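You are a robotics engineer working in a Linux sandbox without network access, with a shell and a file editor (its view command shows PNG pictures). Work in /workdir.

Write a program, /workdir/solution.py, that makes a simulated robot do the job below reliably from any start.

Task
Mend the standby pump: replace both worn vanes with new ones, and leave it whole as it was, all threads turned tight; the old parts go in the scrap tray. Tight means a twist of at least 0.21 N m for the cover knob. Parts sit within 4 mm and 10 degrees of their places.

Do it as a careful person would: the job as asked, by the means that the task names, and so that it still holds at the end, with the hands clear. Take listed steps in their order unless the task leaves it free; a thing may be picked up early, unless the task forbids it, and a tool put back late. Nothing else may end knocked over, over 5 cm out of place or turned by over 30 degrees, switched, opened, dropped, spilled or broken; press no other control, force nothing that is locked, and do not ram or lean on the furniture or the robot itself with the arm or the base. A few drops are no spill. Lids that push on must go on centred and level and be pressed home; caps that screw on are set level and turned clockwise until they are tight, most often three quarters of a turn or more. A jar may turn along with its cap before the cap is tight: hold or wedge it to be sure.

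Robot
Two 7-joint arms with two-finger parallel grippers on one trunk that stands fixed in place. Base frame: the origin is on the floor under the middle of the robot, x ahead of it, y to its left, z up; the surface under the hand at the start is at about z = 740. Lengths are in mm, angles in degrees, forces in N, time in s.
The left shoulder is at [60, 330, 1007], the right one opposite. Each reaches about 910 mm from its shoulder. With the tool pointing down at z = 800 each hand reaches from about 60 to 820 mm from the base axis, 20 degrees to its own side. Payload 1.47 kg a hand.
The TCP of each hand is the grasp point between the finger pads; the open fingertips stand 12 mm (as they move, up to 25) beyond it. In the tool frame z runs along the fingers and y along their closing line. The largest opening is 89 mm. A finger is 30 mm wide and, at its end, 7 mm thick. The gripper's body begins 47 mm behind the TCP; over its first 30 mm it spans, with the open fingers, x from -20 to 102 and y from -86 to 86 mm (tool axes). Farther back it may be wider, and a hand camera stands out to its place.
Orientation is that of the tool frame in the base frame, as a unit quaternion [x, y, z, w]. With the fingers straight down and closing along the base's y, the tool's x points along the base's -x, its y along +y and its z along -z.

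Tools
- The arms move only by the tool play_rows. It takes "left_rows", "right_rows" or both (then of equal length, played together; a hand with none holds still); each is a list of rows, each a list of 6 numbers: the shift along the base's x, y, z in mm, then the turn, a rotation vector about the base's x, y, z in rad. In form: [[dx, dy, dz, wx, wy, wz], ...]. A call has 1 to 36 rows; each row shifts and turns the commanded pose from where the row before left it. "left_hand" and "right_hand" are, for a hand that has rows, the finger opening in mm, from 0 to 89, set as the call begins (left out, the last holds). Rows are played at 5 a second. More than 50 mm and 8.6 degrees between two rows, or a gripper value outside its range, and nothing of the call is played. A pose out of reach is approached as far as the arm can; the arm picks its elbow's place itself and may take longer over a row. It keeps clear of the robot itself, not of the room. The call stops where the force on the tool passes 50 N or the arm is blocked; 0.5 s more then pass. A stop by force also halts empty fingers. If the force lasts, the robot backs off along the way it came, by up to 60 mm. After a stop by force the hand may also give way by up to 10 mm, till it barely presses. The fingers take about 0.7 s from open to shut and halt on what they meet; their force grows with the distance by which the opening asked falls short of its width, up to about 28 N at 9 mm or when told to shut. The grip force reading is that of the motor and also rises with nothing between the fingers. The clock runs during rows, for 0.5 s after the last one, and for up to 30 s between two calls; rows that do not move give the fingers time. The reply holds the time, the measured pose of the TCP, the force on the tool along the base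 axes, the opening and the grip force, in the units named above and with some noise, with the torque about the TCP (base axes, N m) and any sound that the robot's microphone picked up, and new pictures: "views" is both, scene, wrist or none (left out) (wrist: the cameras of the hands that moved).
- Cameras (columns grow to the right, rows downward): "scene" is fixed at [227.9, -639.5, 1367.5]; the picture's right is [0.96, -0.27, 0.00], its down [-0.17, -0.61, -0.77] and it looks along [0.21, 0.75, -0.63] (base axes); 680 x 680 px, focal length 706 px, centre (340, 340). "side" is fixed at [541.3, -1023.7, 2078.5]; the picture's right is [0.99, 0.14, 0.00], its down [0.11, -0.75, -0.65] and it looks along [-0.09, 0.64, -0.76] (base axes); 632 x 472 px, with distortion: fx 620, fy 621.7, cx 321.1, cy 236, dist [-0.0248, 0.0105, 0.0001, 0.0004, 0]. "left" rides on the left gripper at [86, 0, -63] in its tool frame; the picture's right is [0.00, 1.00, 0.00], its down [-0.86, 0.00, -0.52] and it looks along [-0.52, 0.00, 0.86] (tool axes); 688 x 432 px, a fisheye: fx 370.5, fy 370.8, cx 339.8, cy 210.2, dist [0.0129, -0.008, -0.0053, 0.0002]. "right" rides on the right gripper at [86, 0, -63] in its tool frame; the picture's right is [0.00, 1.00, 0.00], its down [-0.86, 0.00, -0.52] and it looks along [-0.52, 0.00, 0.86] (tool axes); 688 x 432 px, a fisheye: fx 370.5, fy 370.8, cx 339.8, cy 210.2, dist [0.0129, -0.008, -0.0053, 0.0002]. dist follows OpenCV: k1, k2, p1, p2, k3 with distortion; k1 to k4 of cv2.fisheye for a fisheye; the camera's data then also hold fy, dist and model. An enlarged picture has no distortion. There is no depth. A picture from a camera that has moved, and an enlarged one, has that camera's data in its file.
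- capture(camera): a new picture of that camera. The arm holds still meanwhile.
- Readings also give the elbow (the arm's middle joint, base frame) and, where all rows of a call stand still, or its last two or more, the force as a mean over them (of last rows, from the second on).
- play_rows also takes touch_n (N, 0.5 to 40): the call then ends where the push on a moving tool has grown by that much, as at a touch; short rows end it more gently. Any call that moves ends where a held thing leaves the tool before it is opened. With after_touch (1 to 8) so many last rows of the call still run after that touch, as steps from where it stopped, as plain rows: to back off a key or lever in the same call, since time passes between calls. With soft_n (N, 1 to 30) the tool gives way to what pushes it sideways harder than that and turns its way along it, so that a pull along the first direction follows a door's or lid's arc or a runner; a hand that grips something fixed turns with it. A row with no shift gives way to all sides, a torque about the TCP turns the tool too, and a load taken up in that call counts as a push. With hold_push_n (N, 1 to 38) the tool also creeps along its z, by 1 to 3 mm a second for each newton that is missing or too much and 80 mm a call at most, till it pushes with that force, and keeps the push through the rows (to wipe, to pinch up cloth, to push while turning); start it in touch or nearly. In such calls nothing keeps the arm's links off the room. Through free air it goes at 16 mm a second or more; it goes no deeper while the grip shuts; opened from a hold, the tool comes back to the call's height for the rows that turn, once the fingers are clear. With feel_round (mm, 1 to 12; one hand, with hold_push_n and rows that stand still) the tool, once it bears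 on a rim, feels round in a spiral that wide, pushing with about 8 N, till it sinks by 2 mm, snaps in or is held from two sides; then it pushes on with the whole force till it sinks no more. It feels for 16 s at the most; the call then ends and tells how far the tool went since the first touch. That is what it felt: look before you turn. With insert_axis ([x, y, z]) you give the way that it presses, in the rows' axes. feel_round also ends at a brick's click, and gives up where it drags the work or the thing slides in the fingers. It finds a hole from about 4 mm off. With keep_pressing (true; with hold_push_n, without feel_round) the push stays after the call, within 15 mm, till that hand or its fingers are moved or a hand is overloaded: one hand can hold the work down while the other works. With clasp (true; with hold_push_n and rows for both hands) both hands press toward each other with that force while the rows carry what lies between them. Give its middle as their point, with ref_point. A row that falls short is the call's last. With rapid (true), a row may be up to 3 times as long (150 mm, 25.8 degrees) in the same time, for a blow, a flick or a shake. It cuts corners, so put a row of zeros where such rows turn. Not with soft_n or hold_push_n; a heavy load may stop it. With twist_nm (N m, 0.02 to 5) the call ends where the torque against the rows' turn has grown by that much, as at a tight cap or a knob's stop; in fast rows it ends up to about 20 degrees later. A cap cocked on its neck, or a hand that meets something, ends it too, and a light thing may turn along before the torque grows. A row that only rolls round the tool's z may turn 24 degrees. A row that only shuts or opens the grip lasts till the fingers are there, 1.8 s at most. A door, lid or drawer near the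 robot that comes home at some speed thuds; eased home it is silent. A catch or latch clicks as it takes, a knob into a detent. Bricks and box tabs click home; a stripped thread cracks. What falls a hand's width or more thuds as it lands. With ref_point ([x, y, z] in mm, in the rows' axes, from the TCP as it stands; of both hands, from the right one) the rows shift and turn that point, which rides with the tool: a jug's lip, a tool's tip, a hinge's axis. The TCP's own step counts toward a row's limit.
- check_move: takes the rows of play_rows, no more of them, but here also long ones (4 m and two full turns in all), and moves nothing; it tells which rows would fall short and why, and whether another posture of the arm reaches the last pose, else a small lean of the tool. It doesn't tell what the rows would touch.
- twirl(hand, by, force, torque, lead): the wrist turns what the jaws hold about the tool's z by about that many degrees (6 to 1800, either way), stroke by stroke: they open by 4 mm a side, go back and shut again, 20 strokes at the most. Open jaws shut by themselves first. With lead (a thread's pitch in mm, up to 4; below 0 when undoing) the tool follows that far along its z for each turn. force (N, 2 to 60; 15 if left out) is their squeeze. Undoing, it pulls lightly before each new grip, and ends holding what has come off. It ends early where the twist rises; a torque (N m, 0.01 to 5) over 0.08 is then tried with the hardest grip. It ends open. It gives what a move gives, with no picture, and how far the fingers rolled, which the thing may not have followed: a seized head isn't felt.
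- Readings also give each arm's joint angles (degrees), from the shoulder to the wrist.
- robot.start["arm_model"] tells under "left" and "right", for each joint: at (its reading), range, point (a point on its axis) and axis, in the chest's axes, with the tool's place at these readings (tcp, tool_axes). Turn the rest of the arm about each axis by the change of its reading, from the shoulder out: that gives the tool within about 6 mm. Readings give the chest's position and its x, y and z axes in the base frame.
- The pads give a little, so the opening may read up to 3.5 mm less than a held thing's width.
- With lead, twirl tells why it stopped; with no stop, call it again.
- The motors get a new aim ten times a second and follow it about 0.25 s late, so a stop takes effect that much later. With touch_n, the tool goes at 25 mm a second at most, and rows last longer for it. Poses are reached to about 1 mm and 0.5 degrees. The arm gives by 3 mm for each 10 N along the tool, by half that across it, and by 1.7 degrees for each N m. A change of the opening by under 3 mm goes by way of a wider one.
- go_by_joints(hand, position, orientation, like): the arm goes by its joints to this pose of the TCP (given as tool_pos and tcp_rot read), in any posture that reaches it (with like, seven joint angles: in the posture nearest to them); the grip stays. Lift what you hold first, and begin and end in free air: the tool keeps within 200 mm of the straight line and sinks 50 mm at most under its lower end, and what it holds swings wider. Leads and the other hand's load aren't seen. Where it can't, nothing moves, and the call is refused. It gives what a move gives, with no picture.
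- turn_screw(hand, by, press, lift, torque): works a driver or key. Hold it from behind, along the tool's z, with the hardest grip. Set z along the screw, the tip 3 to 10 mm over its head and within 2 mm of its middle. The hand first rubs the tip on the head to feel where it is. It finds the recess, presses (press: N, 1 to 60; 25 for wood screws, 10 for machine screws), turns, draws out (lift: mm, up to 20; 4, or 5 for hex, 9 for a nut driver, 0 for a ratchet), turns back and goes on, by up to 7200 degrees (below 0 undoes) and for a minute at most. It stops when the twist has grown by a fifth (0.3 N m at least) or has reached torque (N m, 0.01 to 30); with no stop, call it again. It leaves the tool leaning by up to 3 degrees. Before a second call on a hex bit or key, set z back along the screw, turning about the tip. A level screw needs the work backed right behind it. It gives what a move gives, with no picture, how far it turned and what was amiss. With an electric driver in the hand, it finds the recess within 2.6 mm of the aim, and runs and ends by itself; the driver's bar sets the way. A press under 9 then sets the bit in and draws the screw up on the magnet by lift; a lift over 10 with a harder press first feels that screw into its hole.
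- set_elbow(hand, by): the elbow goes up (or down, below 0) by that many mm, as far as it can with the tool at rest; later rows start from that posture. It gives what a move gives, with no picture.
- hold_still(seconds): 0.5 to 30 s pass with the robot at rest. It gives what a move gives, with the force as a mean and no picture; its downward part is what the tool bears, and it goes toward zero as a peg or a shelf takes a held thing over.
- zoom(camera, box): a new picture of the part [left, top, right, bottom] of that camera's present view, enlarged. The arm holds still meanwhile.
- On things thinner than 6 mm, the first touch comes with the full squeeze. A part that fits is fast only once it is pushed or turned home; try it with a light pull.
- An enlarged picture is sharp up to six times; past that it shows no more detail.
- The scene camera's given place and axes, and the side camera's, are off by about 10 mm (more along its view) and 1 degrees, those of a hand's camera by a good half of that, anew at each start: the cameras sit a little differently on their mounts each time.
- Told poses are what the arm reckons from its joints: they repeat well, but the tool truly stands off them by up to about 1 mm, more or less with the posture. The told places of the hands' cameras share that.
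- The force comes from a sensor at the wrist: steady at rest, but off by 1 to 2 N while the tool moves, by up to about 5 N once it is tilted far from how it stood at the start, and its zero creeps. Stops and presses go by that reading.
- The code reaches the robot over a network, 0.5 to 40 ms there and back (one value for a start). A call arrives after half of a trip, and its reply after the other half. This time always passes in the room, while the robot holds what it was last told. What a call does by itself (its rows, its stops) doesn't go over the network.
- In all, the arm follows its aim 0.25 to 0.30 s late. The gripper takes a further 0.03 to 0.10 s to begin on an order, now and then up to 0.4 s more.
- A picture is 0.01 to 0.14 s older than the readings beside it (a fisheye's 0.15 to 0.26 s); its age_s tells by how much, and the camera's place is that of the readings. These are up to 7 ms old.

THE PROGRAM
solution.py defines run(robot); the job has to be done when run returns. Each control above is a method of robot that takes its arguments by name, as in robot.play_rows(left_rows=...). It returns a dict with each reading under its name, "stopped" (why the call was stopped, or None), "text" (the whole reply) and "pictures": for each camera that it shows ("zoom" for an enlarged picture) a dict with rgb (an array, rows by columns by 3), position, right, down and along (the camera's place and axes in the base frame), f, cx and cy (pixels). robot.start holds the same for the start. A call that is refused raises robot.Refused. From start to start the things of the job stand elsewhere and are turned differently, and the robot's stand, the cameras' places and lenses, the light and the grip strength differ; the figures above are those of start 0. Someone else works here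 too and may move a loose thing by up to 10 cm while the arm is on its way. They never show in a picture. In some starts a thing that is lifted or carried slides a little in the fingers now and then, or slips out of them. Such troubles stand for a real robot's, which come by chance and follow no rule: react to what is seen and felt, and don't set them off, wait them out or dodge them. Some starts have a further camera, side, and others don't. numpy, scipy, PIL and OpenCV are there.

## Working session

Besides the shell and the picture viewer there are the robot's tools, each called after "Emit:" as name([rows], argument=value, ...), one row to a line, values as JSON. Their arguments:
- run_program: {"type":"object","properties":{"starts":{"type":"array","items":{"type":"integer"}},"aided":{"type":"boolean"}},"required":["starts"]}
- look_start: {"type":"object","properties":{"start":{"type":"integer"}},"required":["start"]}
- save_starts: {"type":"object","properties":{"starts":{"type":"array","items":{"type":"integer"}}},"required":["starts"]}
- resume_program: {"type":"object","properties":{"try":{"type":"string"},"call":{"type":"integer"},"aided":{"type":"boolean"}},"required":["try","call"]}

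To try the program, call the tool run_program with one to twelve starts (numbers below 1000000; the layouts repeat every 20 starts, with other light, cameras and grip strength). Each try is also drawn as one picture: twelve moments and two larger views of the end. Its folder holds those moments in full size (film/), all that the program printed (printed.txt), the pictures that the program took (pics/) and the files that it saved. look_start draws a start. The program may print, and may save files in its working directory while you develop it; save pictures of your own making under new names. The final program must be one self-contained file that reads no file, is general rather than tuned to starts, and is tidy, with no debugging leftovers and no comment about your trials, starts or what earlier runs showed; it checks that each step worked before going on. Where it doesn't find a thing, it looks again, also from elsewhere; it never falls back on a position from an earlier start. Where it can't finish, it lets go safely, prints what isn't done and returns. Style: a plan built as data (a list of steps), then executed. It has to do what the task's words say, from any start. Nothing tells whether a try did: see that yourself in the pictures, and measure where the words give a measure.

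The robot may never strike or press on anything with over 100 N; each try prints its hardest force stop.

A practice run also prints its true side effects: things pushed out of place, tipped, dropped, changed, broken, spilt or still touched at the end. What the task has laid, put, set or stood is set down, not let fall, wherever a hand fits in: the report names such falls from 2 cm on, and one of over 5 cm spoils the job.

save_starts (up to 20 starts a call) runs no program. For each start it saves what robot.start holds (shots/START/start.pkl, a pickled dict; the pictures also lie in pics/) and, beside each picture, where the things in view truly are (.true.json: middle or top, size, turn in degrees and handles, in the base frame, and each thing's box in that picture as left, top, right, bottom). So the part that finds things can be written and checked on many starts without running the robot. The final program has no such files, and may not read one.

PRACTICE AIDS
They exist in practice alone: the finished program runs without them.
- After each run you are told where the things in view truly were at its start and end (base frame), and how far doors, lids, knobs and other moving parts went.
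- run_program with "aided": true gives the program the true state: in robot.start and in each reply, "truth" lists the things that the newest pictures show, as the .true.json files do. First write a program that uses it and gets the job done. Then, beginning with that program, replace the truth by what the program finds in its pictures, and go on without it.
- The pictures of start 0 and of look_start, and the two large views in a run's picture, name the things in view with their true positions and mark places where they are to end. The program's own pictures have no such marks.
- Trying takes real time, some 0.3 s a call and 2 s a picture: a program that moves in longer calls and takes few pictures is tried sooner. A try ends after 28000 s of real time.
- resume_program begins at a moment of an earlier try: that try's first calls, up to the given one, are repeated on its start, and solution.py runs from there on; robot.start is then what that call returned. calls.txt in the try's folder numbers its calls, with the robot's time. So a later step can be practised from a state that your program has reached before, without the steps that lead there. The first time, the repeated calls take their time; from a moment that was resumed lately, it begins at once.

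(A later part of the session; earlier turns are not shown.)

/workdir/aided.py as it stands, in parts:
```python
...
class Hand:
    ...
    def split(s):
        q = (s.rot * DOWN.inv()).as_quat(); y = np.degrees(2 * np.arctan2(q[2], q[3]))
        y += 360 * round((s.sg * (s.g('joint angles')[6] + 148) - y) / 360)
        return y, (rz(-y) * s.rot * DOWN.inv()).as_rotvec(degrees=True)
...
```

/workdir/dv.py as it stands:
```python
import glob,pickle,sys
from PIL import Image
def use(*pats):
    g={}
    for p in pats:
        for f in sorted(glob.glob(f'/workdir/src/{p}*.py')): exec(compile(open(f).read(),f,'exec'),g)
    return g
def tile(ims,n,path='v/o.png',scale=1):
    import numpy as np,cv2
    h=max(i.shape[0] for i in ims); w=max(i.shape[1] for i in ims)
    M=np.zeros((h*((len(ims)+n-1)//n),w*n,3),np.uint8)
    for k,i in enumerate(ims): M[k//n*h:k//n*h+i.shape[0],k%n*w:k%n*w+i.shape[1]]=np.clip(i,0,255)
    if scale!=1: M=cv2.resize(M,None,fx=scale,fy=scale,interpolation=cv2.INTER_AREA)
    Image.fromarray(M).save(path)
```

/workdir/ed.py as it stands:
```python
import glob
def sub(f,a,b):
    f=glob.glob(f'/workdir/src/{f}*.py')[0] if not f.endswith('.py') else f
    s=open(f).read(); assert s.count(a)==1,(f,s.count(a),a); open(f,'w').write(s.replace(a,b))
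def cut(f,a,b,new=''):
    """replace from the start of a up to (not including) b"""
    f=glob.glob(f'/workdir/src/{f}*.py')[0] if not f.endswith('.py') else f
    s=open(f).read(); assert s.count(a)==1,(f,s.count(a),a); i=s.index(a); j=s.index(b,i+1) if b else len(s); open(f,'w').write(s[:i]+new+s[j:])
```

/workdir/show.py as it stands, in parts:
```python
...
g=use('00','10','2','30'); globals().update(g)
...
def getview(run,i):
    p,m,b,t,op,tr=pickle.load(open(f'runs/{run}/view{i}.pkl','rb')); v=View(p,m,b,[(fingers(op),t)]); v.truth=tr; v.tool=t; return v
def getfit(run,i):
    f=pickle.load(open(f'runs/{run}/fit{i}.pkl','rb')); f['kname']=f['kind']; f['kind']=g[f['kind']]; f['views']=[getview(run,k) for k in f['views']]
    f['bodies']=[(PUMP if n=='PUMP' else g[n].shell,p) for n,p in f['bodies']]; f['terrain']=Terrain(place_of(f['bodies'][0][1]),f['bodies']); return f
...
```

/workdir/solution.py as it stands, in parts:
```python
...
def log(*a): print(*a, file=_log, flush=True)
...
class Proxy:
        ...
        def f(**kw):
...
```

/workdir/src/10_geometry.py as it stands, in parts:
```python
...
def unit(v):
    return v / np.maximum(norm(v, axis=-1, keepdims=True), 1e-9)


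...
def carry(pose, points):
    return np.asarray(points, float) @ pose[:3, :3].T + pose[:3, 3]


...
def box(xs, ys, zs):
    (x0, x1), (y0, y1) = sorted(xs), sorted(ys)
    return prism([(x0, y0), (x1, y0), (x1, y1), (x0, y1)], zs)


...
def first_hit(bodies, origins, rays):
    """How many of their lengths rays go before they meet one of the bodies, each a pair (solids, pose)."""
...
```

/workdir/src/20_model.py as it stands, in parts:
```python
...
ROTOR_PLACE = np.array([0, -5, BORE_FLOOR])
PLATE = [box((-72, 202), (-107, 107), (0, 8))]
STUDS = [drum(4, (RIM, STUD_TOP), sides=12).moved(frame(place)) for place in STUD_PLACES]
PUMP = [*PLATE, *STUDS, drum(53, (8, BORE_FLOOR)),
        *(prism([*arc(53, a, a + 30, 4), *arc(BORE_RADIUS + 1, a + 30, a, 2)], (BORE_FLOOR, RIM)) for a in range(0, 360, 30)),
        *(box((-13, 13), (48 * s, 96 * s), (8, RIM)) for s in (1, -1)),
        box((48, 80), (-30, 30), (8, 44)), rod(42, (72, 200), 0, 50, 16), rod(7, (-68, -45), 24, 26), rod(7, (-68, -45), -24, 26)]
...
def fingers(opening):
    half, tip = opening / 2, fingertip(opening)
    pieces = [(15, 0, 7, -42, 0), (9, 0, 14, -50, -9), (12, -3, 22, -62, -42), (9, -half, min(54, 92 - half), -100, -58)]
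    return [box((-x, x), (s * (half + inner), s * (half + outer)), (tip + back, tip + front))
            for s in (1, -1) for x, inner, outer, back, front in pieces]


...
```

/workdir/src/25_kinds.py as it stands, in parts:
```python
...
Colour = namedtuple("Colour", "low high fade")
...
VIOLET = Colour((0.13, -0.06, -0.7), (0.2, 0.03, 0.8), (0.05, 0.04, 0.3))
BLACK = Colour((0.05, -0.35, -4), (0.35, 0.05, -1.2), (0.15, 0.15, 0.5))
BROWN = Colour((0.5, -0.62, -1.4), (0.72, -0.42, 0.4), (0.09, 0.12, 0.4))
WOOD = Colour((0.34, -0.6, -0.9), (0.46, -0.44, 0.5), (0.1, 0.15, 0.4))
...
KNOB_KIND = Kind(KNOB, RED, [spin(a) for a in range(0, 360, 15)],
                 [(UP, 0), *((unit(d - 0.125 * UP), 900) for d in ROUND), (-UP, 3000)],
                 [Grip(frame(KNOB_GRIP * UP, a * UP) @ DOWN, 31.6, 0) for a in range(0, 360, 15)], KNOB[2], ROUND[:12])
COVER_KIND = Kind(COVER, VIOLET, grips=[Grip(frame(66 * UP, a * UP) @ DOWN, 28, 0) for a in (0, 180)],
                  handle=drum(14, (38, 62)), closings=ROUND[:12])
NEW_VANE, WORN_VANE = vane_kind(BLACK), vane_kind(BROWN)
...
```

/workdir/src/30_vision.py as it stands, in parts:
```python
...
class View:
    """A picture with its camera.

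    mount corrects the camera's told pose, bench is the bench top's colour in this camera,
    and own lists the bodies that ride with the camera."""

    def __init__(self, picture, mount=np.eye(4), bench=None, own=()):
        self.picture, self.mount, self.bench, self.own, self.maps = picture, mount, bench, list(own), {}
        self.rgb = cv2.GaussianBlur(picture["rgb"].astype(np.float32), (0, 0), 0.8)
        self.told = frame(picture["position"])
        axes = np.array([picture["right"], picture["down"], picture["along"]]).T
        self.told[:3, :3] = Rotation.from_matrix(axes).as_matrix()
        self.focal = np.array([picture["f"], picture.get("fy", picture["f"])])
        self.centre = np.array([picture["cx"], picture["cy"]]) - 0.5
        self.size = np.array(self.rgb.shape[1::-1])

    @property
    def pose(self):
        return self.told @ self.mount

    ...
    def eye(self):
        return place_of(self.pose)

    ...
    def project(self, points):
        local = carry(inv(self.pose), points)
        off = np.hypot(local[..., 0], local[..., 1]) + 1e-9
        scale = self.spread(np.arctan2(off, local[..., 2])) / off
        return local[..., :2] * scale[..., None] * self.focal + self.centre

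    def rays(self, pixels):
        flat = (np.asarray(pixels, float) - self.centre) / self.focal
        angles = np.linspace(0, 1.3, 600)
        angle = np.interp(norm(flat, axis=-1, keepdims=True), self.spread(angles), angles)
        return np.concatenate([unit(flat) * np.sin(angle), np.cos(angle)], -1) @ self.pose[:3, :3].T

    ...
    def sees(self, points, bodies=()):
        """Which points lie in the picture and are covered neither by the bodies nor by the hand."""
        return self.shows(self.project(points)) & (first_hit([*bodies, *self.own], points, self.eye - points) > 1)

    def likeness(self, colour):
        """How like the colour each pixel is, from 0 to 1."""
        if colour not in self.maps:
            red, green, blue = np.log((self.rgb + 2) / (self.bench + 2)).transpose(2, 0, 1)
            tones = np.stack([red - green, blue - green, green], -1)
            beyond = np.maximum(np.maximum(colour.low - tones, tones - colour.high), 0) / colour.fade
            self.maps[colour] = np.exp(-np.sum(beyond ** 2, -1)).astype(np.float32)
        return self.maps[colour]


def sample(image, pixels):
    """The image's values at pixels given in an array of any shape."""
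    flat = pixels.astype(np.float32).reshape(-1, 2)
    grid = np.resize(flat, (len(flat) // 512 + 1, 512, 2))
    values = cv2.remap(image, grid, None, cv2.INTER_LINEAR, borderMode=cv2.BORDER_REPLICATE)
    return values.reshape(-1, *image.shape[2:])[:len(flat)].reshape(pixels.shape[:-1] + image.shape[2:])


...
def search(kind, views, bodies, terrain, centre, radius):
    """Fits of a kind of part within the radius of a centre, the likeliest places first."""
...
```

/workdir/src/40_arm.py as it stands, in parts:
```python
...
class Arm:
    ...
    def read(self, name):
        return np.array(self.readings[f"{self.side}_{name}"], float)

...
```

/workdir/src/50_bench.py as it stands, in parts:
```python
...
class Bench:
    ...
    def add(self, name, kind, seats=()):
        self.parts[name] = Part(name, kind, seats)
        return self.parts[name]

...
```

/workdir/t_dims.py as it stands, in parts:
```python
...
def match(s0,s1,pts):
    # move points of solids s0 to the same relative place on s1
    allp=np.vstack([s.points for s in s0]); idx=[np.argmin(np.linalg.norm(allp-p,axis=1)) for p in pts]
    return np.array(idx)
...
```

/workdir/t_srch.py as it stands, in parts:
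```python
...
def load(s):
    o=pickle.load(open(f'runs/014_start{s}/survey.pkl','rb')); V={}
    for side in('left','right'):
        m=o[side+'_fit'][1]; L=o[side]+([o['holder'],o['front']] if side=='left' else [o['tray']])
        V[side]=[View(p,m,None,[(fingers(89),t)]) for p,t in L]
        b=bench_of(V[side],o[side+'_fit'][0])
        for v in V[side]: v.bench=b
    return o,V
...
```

View /workdir/v/o.png

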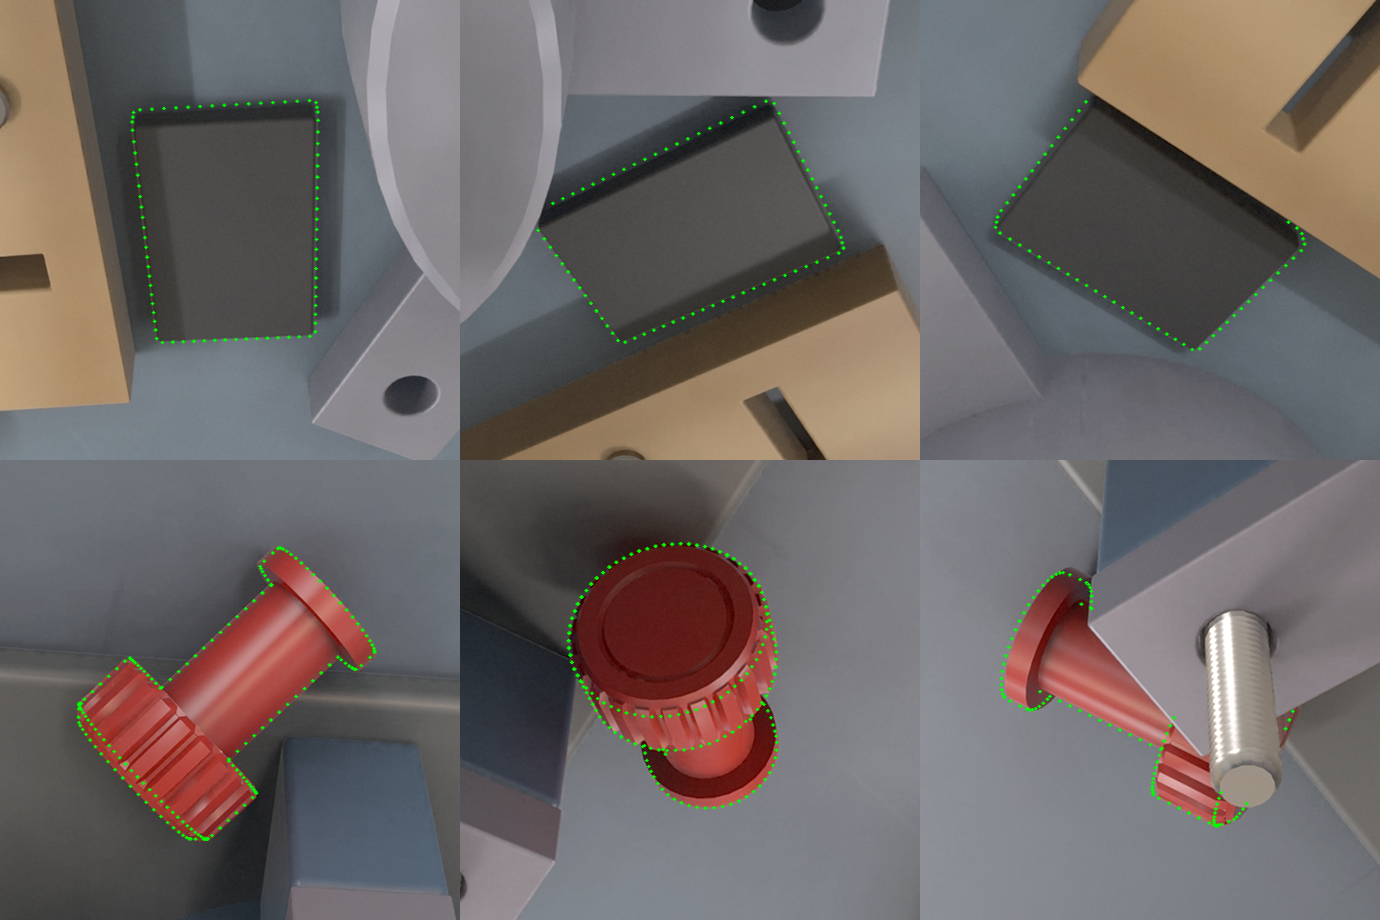

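```bash
cd /workdir; cat > t_miss.py <<'E'
import sys
from show import *
ims=[]
for a in sys.argv[1:]:
    run,i,xyz=a.split(':'); f=getfit(run,int(i)); p=np.array(eval(xyz),float)
    for v in f['views'][:3]:
        im=(255*(v.picture['rgb']/255.)**.7).astype(np.uint8).copy(); c=v.project(p)
        cv2.circle(im,tuple(int(x) for x in c),45,(0,255,0),1); ims.append(im)
tile(ims,3,scale=.75)
E
python3 t_miss.py 024_start8:41:400,-103,754 024_start2:120:276,102,742 024_start6:57:623,181,752; grep -n "DELIB" -A3 runs/024_start6/log.txt | tail -4 | cut -c1-150
```

```text
209:   DELIBERATE DROP first new vane 0.6536649005195515
210-  #253 t777.9 10 l [486.6 216.2 890.4  22.1   0.6   0.1] F[ 0.6  0.2 -0.7] op4.9 J[   2    1   13  130   -1   50 -142]  
211-  #254 t779.2 4 l [492.  185.7 889.8  30.9   0.4  -0.1] F[ 0.2  0.3 -0.4] op16.8 {'left_hand': 17}  heard: thud
212-  #255 t780.8 4 l [492.  185.8 889.8  30.9   0.4   0. ] F[ 0.2  0.2 -0.4] op0.0 {'left_hand': 0} 
```

View /workdir/v/o.png

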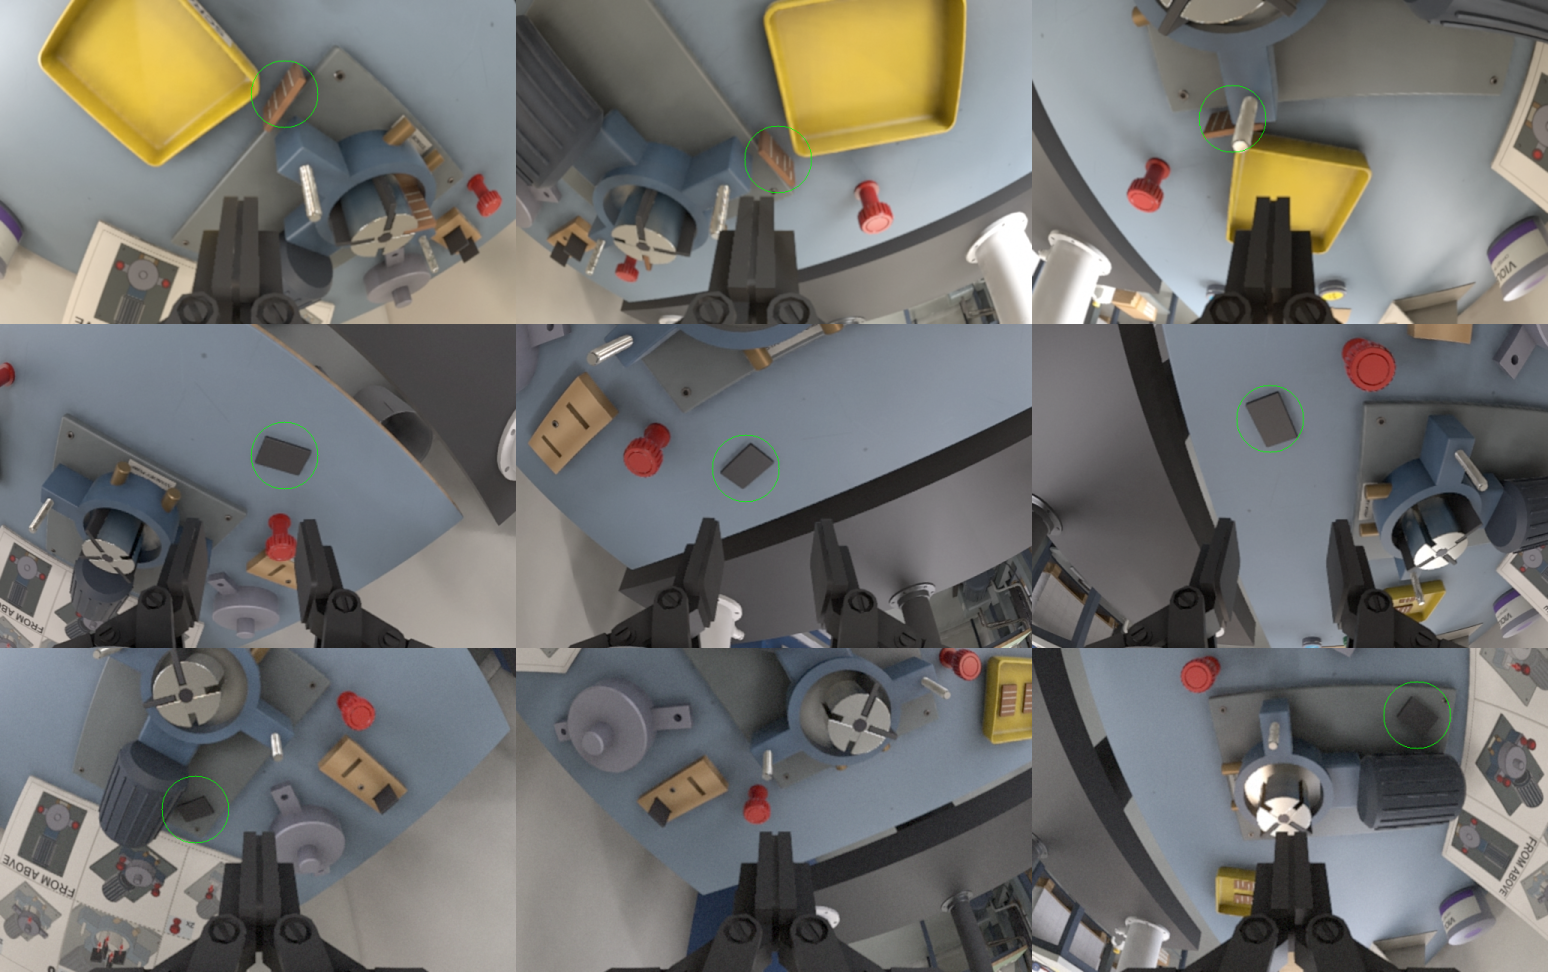

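```bash
cd /workdir
cat > t_col2.py <<'E'
from show import *
import re,collections
rows=collections.defaultdict(list)
for run in sorted(glob.glob('runs/024_*')):
    run=run[5:]; n=0
    for l in open(f'runs/{run}/log.txt'):
        m=re.match(r'\s+(polish|refit) \[(\d+)\] (\w+_VANE) sup ([\d.]+) .*err \[(.*?)\] true tilt (\d+)',l)
        if not m or float(m[4])<.6 or np.abs(np.array(m[5].split(),float)).max()>2.2 or m[1]=='refit': continue
        f=getfit(run,int(m[2])); pose=f['pose']
        for v in f['views']:
            for name,pts,nrm in [('face',[(x,s*2.6,z) for x in range(-10,11,2) for z in range(5,40,2)],(0,s,0)) for s in (1,-1)]+[('edge',[(s*14.6,y,z) for y in (-1,0,1) for z in range(5,40,2)],(s,0,0)) for s in (1,-1)]+[('end',[(x,y,22+s*22.1) for y in (-1,0,1) for x in range(-10,11,2)],(0,0,s)) for s in (1,-1)]:
                P=carry(pose,pts); N=pose[:3,:3]@nrm
                if unit(v.eye-P[0])@N<.35: continue
                ok=v.sees(P,f['bodies'])
                if ok.mean()<.5: continue
                c=np.median(sample(v.rgb,v.project(P[ok])),0); r,g_,b=np.log((c+2)/(v.bench+2))
                rows[(m[3],name,'up' if N[2]>.7 else 'side')].append((r-g_,b-g_,g_))
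for k,a in sorted(rows.items()):
    a=np.array(a); print(k,len(a),*[np.round(np.percentile(a[:,i],[2,15,50,85,98]),2).tolist() for i in range(3)])
E
python3 t_col2.py
```

```text
('NEW_VANE', 'edge', 'side') 53 [-0.03, 0.02, 0.14, 0.22, 0.33] [-0.4, -0.2, -0.1, -0.0, 0.02] [-2.01, -1.97, -1.51, -1.19, -0.94]
('NEW_VANE', 'end', 'side') 26 [0.03, 0.03, 0.05, 0.1, 0.22] [-0.24, -0.07, -0.04, -0.04, -0.02] [-1.67, -1.63, -1.54, -1.25, -1.15]
('NEW_VANE', 'end', 'up') 86 [0.1, 0.11, 0.14, 0.17, 0.2] [-0.17, -0.12, -0.11, -0.08, -0.05] [-1.13, -1.02, -0.81, -0.52, -0.32]
('NEW_VANE', 'face', 'side') 33 [0.06, 0.11, 0.23, 0.28, 0.32] [-0.31, -0.27, -0.2, -0.09, -0.05] [-1.94, -1.82, -1.55, -1.34, -1.18]
('NEW_VANE', 'face', 'up') 93 [0.1, 0.12, 0.14, 0.15, 0.17] [-0.14, -0.11, -0.1, -0.09, -0.08] [-1.33, -1.12, -0.97, -0.73, -0.61]
('WORN_VANE', 'edge', 'side') 39 [0.31, 0.4, 0.51, 0.58, 0.65] [-1.63, -1.17, -0.71, -0.41, -0.24] [-1.36, -1.24, -0.94, -0.57, -0.39]
('WORN_VANE', 'end', 'side') 23 [0.14, 0.4, 0.46, 0.55, 0.59] [-1.37, -1.14, -0.97, -0.48, -0.17] [-1.84, -1.28, -0.91, -0.55, -0.4]
('WORN_VANE', 'end', 'up') 21 [0.44, 0.46, 0.52, 0.52, 0.53] [-0.43, -0.43, -0.42, -0.41, -0.37] [-0.44, -0.44, -0.32, -0.21, 0.05]
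('WORN_VANE', 'face', 'side') 8 [0.44, 0.46, 0.46, 0.53, 0.55] [-0.59, -0.53, -0.33, -0.32, -0.32] [-1.0, -0.77, -0.69, -0.64, -0.62]
('WORN_VANE', 'face', 'up') 84 [0.42, 0.49, 0.51, 0.53, 0.54] [-0.55, -0.52, -0.48, -0.45, -0.41] [-0.46, -0.36, -0.3, -0.23, -0.17]
```

```bash
cd /workdir; cat > t_tone.py <<'E'
import sys
from show import *
ims=[]
for a in sys.argv[1:]:
    run,i,k=a.split(':'); v=getfit(run,int(i))['views'][int(k)]
    rgb=cv2.GaussianBlur(v.rgb,(0,0),1.3)
    r,g_,b=np.log((rgb+2)/(v.bench+2)).transpose(2,0,1)
    cm=lambda x,lo,hi: cv2.applyColorMap(np.clip((x-lo)/(hi-lo)*255,0,255).astype(np.uint8),cv2.COLORMAP_TURBO)[...,::-1]
    ims+=[cm(r-g_,-.2,.4),cm(b-g_,-.35,.2),cm(g_,-2,.5)]
tile(ims,3,scale=.75)
E
python3 t_tone.py 024_start8:41:0 024_start2:120:2 024_start6:57:2
```

```text
(no output)
```

View /workdir/v/o.png

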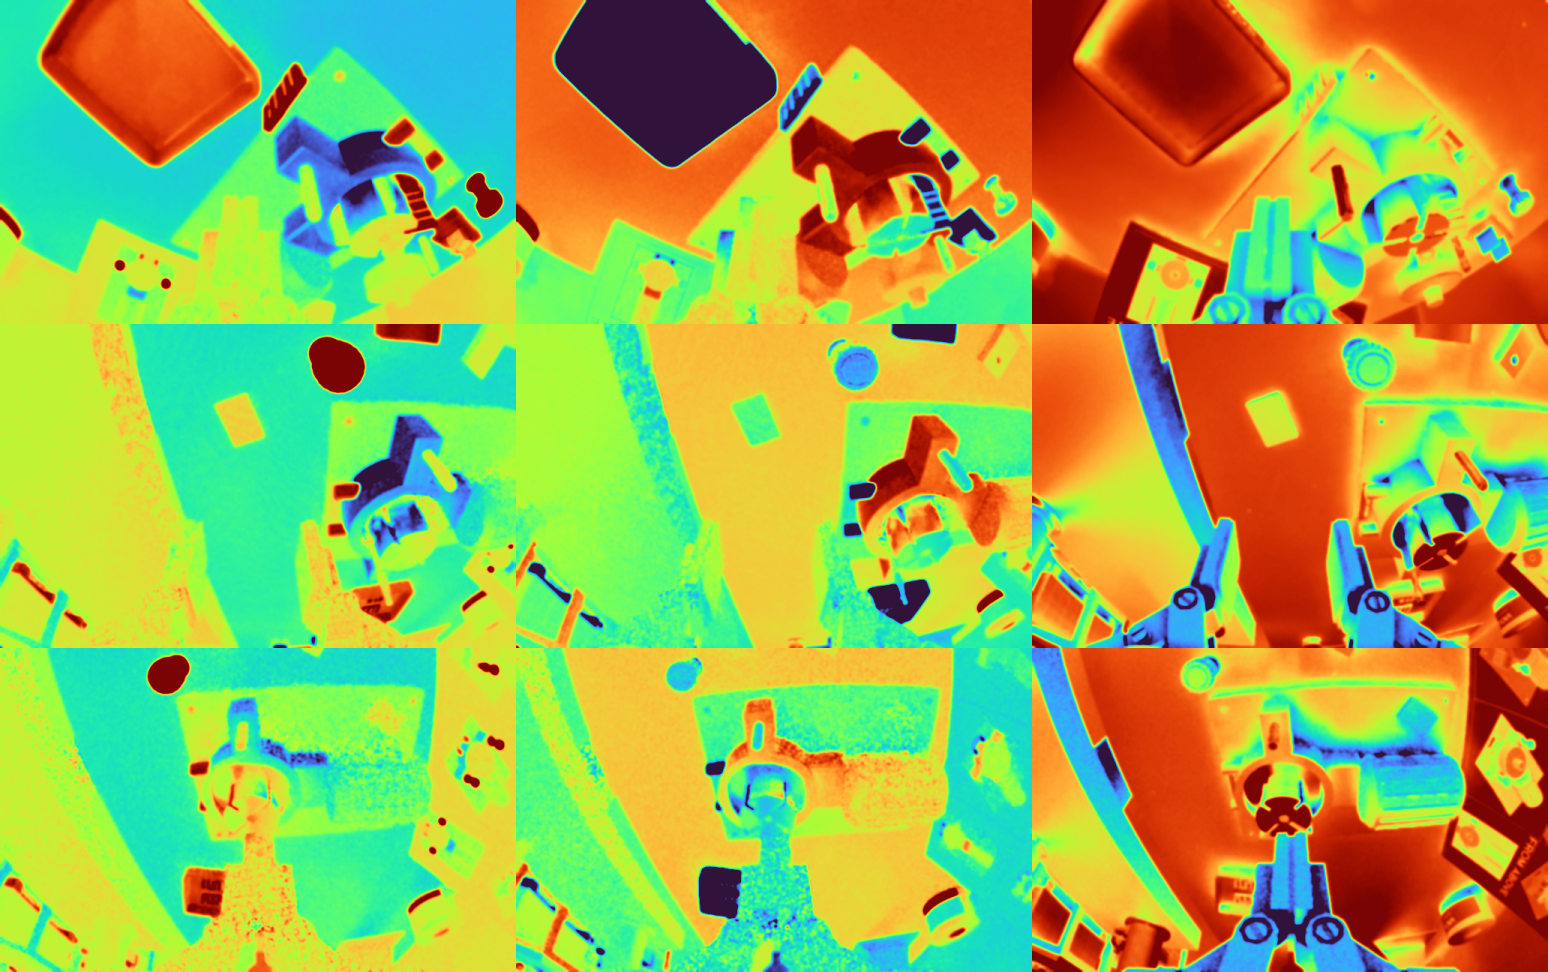

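```bash
cd /workdir; ls runs/024_start8/pics | head -40 | tr '\n' ' '; ls runs/024_start8/pics | wc -l; cat runs/024_start8/pics/005_right.json 2>/dev/null | head -c 700; python3 - <<'E'
import glob,pickle,numpy as np,re
for run in sorted(glob.glob('runs/02[0-4]_*')):
    seen={}
    fs=sorted(glob.glob(run+'/fit*.pkl'),key=lambda s:int(re.findall(r'\d+',s)[-1]))
    for f in fs:
        for t in pickle.load(open(f,'rb'))['truth']:
            if 'centre' in t and not re.search('vane$|knob|cover|rotor',t['name']):
                seen.setdefault(t['name'],[]).append((int(re.findall(r'\d+',f)[-1]),t['centre']))
    out=[]
    for n,a in seen.items():
        c=np.array([x[1] for x in a]); d=np.linalg.norm(c-c[0],axis=1)
        if d.max()>4: out.append((n,a[0][1],a[int(np.argmax(d>4))]))
    print(run,len(seen),out)
print(list(seen))
E
```

```text
000_left.json 000_left.png 000_right.json 000_right.png 000_scene.json 000_scene.png 000_side.json 000_side.png 001_scene.json 001_scene.png 002_right.json 002_right.png 003_left.json 003_left.png 004_side.json 004_side.png 008_right.json 008_right.png 010_right.json 010_right.png 013_right.json 013_right.png 015_right.json 015_right.png 018_right.json 018_right.png 020_right.json 020_right.png 024_left.json 024_left.png 027_left.json 027_left.png 032_left.json 032_left.png 034_left.json 034_left.png 037_left.json 037_left.png 039_left.json 039_left.png 152
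runs/020_start14 5 [('tin', [300.0, -520.0, 749.0], (1, [480.0, -515.0, 749.0]))]
runs/020_start2 5 [('tin', [300.0, -420.0, 749.0], (1, [480.0, -415.0, 749.0]))]
runs/021_start0 0 []
runs/022_start0 5 [('tin', [300.0, -420.0, 749.0], (1, [480.0, -415.0, 749.0]))]
runs/022_start12 5 [('tin', [350.0, -320.0, 749.0], (1, [530.0, -315.0, 749.0]))]
runs/022_start14 5 [('tin', [300.0, -520.0, 749.0], (1, [480.0, -515.0, 749.0]))]
runs/022_start5 5 [('tin', [300.0, -420.0, 749.0], (1, [480.0, -415.0, 749.0]))]
runs/023_start12 5 [('tin', [350.0, -320.0, 749.0], (1, [530.0, -315.0, 749.0]))]
runs/024_start1 5 [('tin', [300.0, -420.0, 749.0], (1, [480.0, -415.0, 749.0]))]
runs/024_start14 5 [('tin', [300.0, -520.0, 749.0], (1, [480.0, -515.0, 749.0]))]
runs/024_start19 5 [('tin', [300.0, -520.0, 749.0], (1, [480.0, -515.0, 749.0]))]
runs/024_start2 5 [('tin', [300.0, -420.0, 749.0], (1, [480.0, -415.0, 749.0])), ('leaflet', [748.0, 10.0, 873.0], (224, [699.0, -730.0, 873.0]))]
runs/024_start3 5 [('tin', [300.0, -420.0, 749.0], (1, [480.0, -415.0, 749.0]))]
runs/024_start6 5 [('tin', [350.0, -320.0, 749.0], (1, [530.0, -315.0, 749.0]))]
runs/024_start8 4 [('tin', [300.0, -420.0, 749.0], (1, [480.0, -415.0, 749.0]))]
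runs/024_start9 5 [('tin', [300.0, -420.0, 749.0], (1, [480.0, -415.0, 749.0]))]
['tin', 'loupe', 'leaflet', 'scrap tray', 'purple ink can']
```

```bash
cd /workdir; cat runs/024_start8/pics/008_right.json | tr -d ' \n' | head -c 600; echo; head -12 runs/024_start8/calls.txt | cut -c1-130; grep "STEP 9\|STEP 10" runs/024_start8/log.txt; ls runs/024_start8/pics/*.png | sed 's/.*\///; s/.png//' | tr '\n' ' '; grep -n "zoom\|capture" runs/024_start8/calls.txt | cut -d: -f2- | awk '{printf "%s ", $1}'; cat t_srch.py | head -30
```

```text
{"position":[329.5,79.6,1022.9],"right":[0.4972,0.8676,0.0011],"down":[0.7406,-0.4251,0.5203],"along":[0.452,-0.2579,-0.8539],"f":370.5,"cx":339.8,"cy":210.2,"fy":370.8,"dist":[0.0129,-0.008,-0.0053,0.0002],"model":"fisheye","age_s":0.185}
1 0.1 s capture
2 0.1 s capture
3 0.1 s capture
4 0.2 s capture
5 3.4 s play_rows
6 6.2 s play_rows
7 6.2 s capture
8 9.5 s play_rows
9 9.6 s capture
10 13.4 s play_rows
11 13.4 s capture
12 16.5 s play_rows
STEP 9 find the worn vanes  call 180 real 971s
STEP 10 lay the first worn vane in the scrap tray  call 189 real 992s
000_left 000_right 000_scene 000_side 001_scene 002_right 003_left 004_side 008_right 010_right 013_right 015_right 018_right 020_right 024_left 027_left 032_left 034_left 037_left 039_left 044_zoom 048_zoom 051_zoom 056_zoom 060_zoom 063_zoom 069_zoom 073_zoom 076_zoom 080_zoom 083_zoom 087_zoom 089_zoom 112_zoom 117_zoom 122_zoom 147_right 151_right 154_right 159_zoom 162_zoom 165_zoom 173_zoom 181_zoom 186_zoom 196_left 202_left 207_left 210_zoom 213_zoom 217_zoom 221_zoom 231_left 234_left 237_left 241_left 244_left 247_left 250_zoom 253_zoom 256_zoom 260_zoom 270_left 273_left 276_left 279_zoom 282_zoom 285_zoom 289_zoom 299_left 302_left 305_left 308_zoom 311_zoom 314_zoom 318_zoom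 1 2 3 4 7 9 11 13 15 17 20 22 26 28 30 32 36 39 42 46 49 52 57 60 63 66 69 72 74 92 97 101 123 126 129 134 137 140 148 155 160 169 175 180 183 186 189 193 203 206 209 212 215 218 221 224 227 231 240 243 246 249 252 255 259 268 271 274 277 280 283 287 from dv import *
g=use('00','10','2','30'); globals().update(g)
import time
np.set_printoptions(precision=2,suppress=True,linewidth=200)
def draw(v,solids,pose,blockers=(),z=2,crop=None,im=None,col=(0,255,0)):
    if im is None: im=cv2.resize((255*(v.picture['rgb']/255.)**.7).astype(np.uint8),None,fx=z,fy=z,interpolation=cv2.INTER_CUBIC)
    _,px,_=outline(v,solids,pose,blockers,True)
    for u in (px+.5)*z-.5: cv2.circle(im,(int(round(u[0]*16)),int(round(u[1]*16))),10,col,-1,cv2.LINE_AA,4)
    if crop:
        c=(v.project(carry(pose,solids[0].corners.mean(0)))*z).astype(int); lo=np.clip(c-crop,0,np.array(im.shape[1::-1])-2*crop).clip(0); im=im[lo[1]:lo[1]+2*crop,lo[0]:lo[0]+2*crop]
    return im
def bench_of(views,pump):
    ring=carry(pump,[r*d for r in(140,180,220) for d in ROUND])
    return np.median(np.vstack([sample(v.rgb,v.project(ring[v.sees(ring,[(PUMP,pump)])])) for v in views]),0)
def load(s):
    o=pickle.load(open(f'runs/014_start{s}/survey.pkl','rb')); V={}
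    for side in('left','right'):
        m=o[side+'_fit'][1]; L=o[side]+([o['holder'],o['front']] if side=='left' else [o['tray']])
        V[side]=[View(p,m,None,[(fingers(89),t)]) for p,t in L]
        b=bench_of(V[side],o[side+'_fit'][0])
        for v in V[side]: v.bench=b
    return o,V
if __name__=='__main__':
  for s in [2,3,4,5,6,7,11,12,14,19]:
    o,V=load(s); tr=[t for t in o['truth'] if t['name']=='scrap tray'][0]; P0=[t for t in o['truth'] if t['name']=='pump cover'][0]['centre']
    for side,kind in(('left',HOLDER_KIND),('right',TRAY_KIND)):
        views=V[side][:6]; P=o[side+'_fit'][0]
        for v in views: v.mount=np.eye(4)
        knobs=[Piece(KNOB,frame(np.array(p)+EAR_TOP*UP),RED) for p in STUD_PLACES]; cover=[Piece(COVER,frame(RIM*UP),VIOLET)]
        f=fit_edges(views,knobs,frame((8,-8,0))@P,[12,12,10,.01,.01,3],(20,12,7,4,2.5),mount_spreads=[7,7,15,1,1,1])
```

```bash
cd /workdir; cp -r src src_bak3; cat > mkdata.py <<'E'
# builds search episodes (wide views after a drop) with memory views, for offline tests
import glob,pickle,re,json,sys,numpy as np
from PIL import Image
from show import *
TN=dict(KNOB_KIND='cover knob',COVER_KIND='pump cover',NEW_VANE='carbon vane',WORN_VANE='worn vane')
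def loadpic(p):
    d=json.load(open(p[:-4]+'.json')); d['rgb']=np.array(Image.open(p).convert('RGB')); return d
def state_bodies(S): return [('PUMP',S['pump'])]+[(k,pose) for n,k,seats,pose,known in S['parts'] if known]
out=[]
for run in sys.argv[1:]:
    R=f'runs/{run}'; pics=sorted(p for p in glob.glob(R+'/pics/*.png') if not p.split('/')[-1].startswith('000'))
    calls=[int(l.split()[0]) for l in open(R+'/calls.txt') if re.search('zoom|capture',l)]
    assert len(calls)==len(pics),(run,len(calls),len(pics))
    log=open(R+'/log.txt').read().split('\n')
    steps={int(m[1]):int(m[2]) for l in log if (m:=re.match(r'STEP (\d+) .* call (\d+)',l))}
    S=pickle.load(open(R+'/state4.pkl','rb')); arms=dict(zip(('left','right'),S['arms']))
    def mem(p,bodies):
        d=loadpic(p); side='left' if 'left' in p else 'right' if 'right' in p else None
        return (p,side,bodies)
    first=[p for p,c in zip(pics,calls) if c<=steps[1]][-12:]
    memory=[mem(p,state_bodies(S)) for p in first]
    rotor=[]
    if 10 in steps:
        S10=pickle.load(open(R+'/state10.pkl','rb'))
        rotor=[(p,'left',state_bodies(S10)) for p,c in zip(pics,calls) if steps[9]<c<=steps[10]][-3:]
    seen=set(); step=0
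    for l in log:
        if m:=re.match(r'STEP (\d+)',l): step=int(m[1])
        m=re.match(r'\s+polish \[(\d+)\] (\w+)',l)
        if not m or m[2] not in TN or step<4: continue
        f=pickle.load(open(f'{R}/fit{m[1]}.pkl','rb')); key=tuple(f['views'])
        if key in seen: continue
        seen.add(key); vs=[getview(run,i) for i in key]
        if len(vs)<2 or any(set(key)<set(k) for k in seen): continue
        kind=g[f['kind']]; known=[carry(p,kind.middle) for n,p in f['bodies'] if n!='PUMP' and g[n].colour==kind.colour]
        ts={tuple(t['centre']):t for v in vs for t in v.truth if t['name']==TN[f['kind']] and 'centre' in t and all(norm(k-t['centre'])>5 for k in known)}
        axes=np.array([v.rays(v.centre+[0,-37]) for v in vs]); A=sum(np.eye(3)-np.outer(a,a) for a in axes); c=np.linalg.solve(A,sum((np.eye(3)-np.outer(a,a))@v.eye for a,v in zip(axes,vs)))
        wide=vs[0].picture.get('model')=='fisheye'
        out.append(dict(run=run,fit=int(m[1]),kind=f['kind'],wide=wide,centre=c if wide else carry(f['first'],kind.middle),first=f['first'],truth=list(ts.values()),memory=memory+(rotor if step>9 else []),arms={s:(a['mount'],a['bench'],a['first_pose'],a['pic']['position']) for s,a in arms.items()},step=step))
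    print(run,len(out))
pickle.dump(out,open('x/episodes.pkl','wb'))
E
python3 mkdata.py 024_start{1,2,3,6,8,9,14,19} 022_start12; python3 - <<'E'
import pickle,collections,numpy as np
E=pickle.load(open('/workdir/x/episodes.pkl','rb'))
print(collections.Counter((e['kind'],e['wide'],len(e['truth'])) for e in E))
print(E[0]['truth'])
E
```

```text
024_start1 20
024_start2 66
024_start3 80
024_start6 106
024_start8 115
024_start9 123
024_start14 144
024_start19 150
022_start12 160
Counter({('NEW_VANE', False, 4): 33, ('WORN_VANE', True, 1): 27, ('NEW_VANE', True, 4): 27, ('WORN_VANE', False, 1): 26, ('KNOB_KIND', True, 1): 14, ('KNOB_KIND', False, 1): 13, ('NEW_VANE', True, 3): 6, ('NEW_VANE', False, 2): 4, ('NEW_VANE', False, 3): 3, ('NEW_VANE', True, 2): 3, ('COVER_KIND', True, 1): 2, ('COVER_KIND', False, 1): 2})
[{'name': 'cover knob', 'centre': [431.0, -119.0, 762.0], 'size': [32.0, 31.0, 44.0], 'yaw': 152.0, 'tilt': 0, 'foot_top_z': [740.0, 784.0], 'handles': [[431.0, -119.0, 778.0]]}]
```

```bash
cd /workdir; sed -i "s/if n!='PUMP' and g\[n\].colour==kind.colour\]/if n!='PUMP' and g[n].shell is kind.shell]/" mkdata.py; python3 mkdata.py 024_start{1,2,3,6,8,9,14,19} 022_start12 >/dev/null
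python3 - <<'E'
from ed import *
sub('20',"PLATE = [box((-72, 202), (-107, 107), (0, 8))]","PLATE = [box((-72, 202), (-107, 107), (0, 10))]")
sub('25',"BLACK = Colour((0.05, -0.35, -4), (0.35, 0.05, -1.2), (0.15, 0.15, 0.5))","BLACK = Colour((0.1, -0.3, -4), (0.33, -0.06, -0.9), (0.1, 0.1, 0.5))")
sub('25',"BROWN = Colour((0.5, -0.62, -1.4), (0.72, -0.42, 0.4), (0.09, 0.12, 0.4))","BROWN = Colour((0.46, -0.7, -1.4), (0.72, -0.36, 0.4), (0.1, 0.15, 0.4))")
sub('30','''    mount corrects the camera's told pose, bench is the bench top's colour in this camera,
    and own lists the bodies that ride with the camera."""

    def __init__(self, picture, mount=np.eye(4), bench=None, own=()):
        self.picture, self.mount, self.bench, self.own, self.maps = picture, mount, bench, list(own), {}
''','''    mount corrects the camera's told pose, bench is the bench top's colour in this camera,
    and own lists the bodies that cover part of the picture, such as the fingers."""

    def __init__(self, picture, mount=np.eye(4), bench=None, own=()):
        self.picture, self.mount, self.bench, self.own = picture, mount, bench, list(own)
        self.maps, self.interest = {}, 1.0
''')
cut('30','    def likeness(self, colour):','def sample(','''    def tones(self, rgb):
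        red, green, blue = np.moveaxis(np.log((rgb + 2) / (self.bench + 2)), -1, 0)
        return np.stack([red - green, blue - green, green], -1)

    def likeness(self, colour):
        """How like the colour each pixel of interest is, from 0 to 1."""
        if colour not in self.maps:
            tones = self.tones(self.rgb)
            beyond = np.maximum(np.maximum(colour.low - tones, tones - colour.high), 0) / colour.fade
            self.maps[colour] = (self.interest * np.exp(-np.sum(beyond ** 2, -1))).astype(np.float32)
        return self.maps[colour]

    def heed_changes(self, memories, bodies, ignored, level, size):
        """Limits the interest to what has changed since the earlier views, bar the ignored bodies.

        The light differs between views, so only changes up to about the given size count."""
        coarse = self.size // 5
        pixels = (np.stack(np.meshgrid(*map(np.arange, coarse)), -1) + 0.5) * self.size / coarse - 0.5
        rays = self.rays(pixels)
        depth = np.minimum(first_hit(bodies, self.eye, rays), (level - self.eye[2]) / np.minimum(rays[..., 2], -0.05))
        spots = self.eye + rays * (depth[..., None] - 1)
        now = self.tones(sample(self.rgb, pixels))
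        before = np.ma.median(np.ma.array([old.tones(sample(old.rgb, old.project(spots))) for old in memories],
                                          mask=[~old.sees(spots)[..., None].repeat(3, -1) for old in memories]), 0)
        width = int(size * self.focal[0] / np.median(depth) / 5) * 2 + 1
        light = cv2.medianBlur(np.clip(128 + 100 * (now - before).filled(0), 0, 255).astype(np.uint8), width) / 100 - 1.28
        expected = cv2.resize(before.filled(9) + light, self.size)
        change = cv2.GaussianBlur(self.tones(self.rgb) - expected, (0, 0), 1.2) / (0.1, 0.1, 0.35)
        covered = ndimage.binary_dilation(first_hit(ignored, self.eye, rays) < depth + 1)
        self.interest = (1 - np.exp(-np.sum(change ** 2, -1) ** 2)) * cv2.resize(1.0 - covered, self.size)
        self.maps.clear()


''')
E
cat > t_ep.py <<'E'
from show import *
import json,itertools,time
from mkdata_lib import *
E=pickle.load(open('x/episodes.pkl','rb'))
def setup(e,heed=True):
    f=getfit(e['run'],e['fit']); kind=f['kind']; views=f['views']
    mem=memories(e)
    names={'KNOB_KIND':'cover knob','COVER_KIND':'pump cover','NEW_VANE':'carbon vane','WORN_VANE':'worn vane'}
    ts=[t for v in views for t in v.truth if t['name']==names[e['kind']] and 'centre' in t]
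    like=[(s,p) for s,p in f['bodies'] if s is kind.shell and any(norm(carry(p,kind.middle)-t['centre'])<6 for t in ts)]
    if heed:
        for v in views: v.heed_changes(mem,f['bodies'],like,740,kind.size*1.3)
    return f,kind,views,like
if __name__=='__main__':
    ims=[]
    for a in sys.argv[1:]:
        run,i=a.split(':'); e=[e for e in E if e['run']==run and e['fit']<=int(i)][-1]
        t=time.time(); f,kind,views,like=setup(e); print(time.time()-t)
        for v in views:
            im=255*(v.picture['rgb']/255.)**.7*.6; im[...,0]+=v.likeness(kind.colour)*160;  im[...,1]+=v.likeness(kind.colour)*160; im[...,2]+=v.interest*60; ims.append(im)
    tile(ims,3,scale=.75)
E
cat > mkdata_lib.py <<'E'
from show import *
import json
_M={}
def loadpic(p):
    d=json.load(open(p[:-4]+'.json')); d['rgb']=np.array(Image.open(p).convert('RGB')); return d
def memories(e):
    out=[]
    for p,side,bodies in e['memory']:
        if p not in _M:
            d=loadpic(p); mount,bench,fp,_=e['arms'][side]; v=View(d,mount,bench)
            own=[(PUMP if n=='PUMP' else g[n].shell,q) for n,q in bodies]
            if d.get('model')=='fisheye':
                cam=np.eye(4); cam[:3,:3]=np.array([[0,1,0],[-.86,0,-.52],[-.52,0,.86]]).T/[1,1.005,1.005]; cam[:3,3]=(86,0,-63)
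                own.append((fingers(89),v.told@inv(cam)))
            v.own=own; _M[p]=v
            if len(_M)>40: _M.pop(next(iter(_M)))
        out.append(_M[p])
    return out
E
python3 t_ep.py 024_start8:41 024_start2:120 024_start6:57
```

```text
8.61397671699524
8.606748580932617
7.9316747188568115
```

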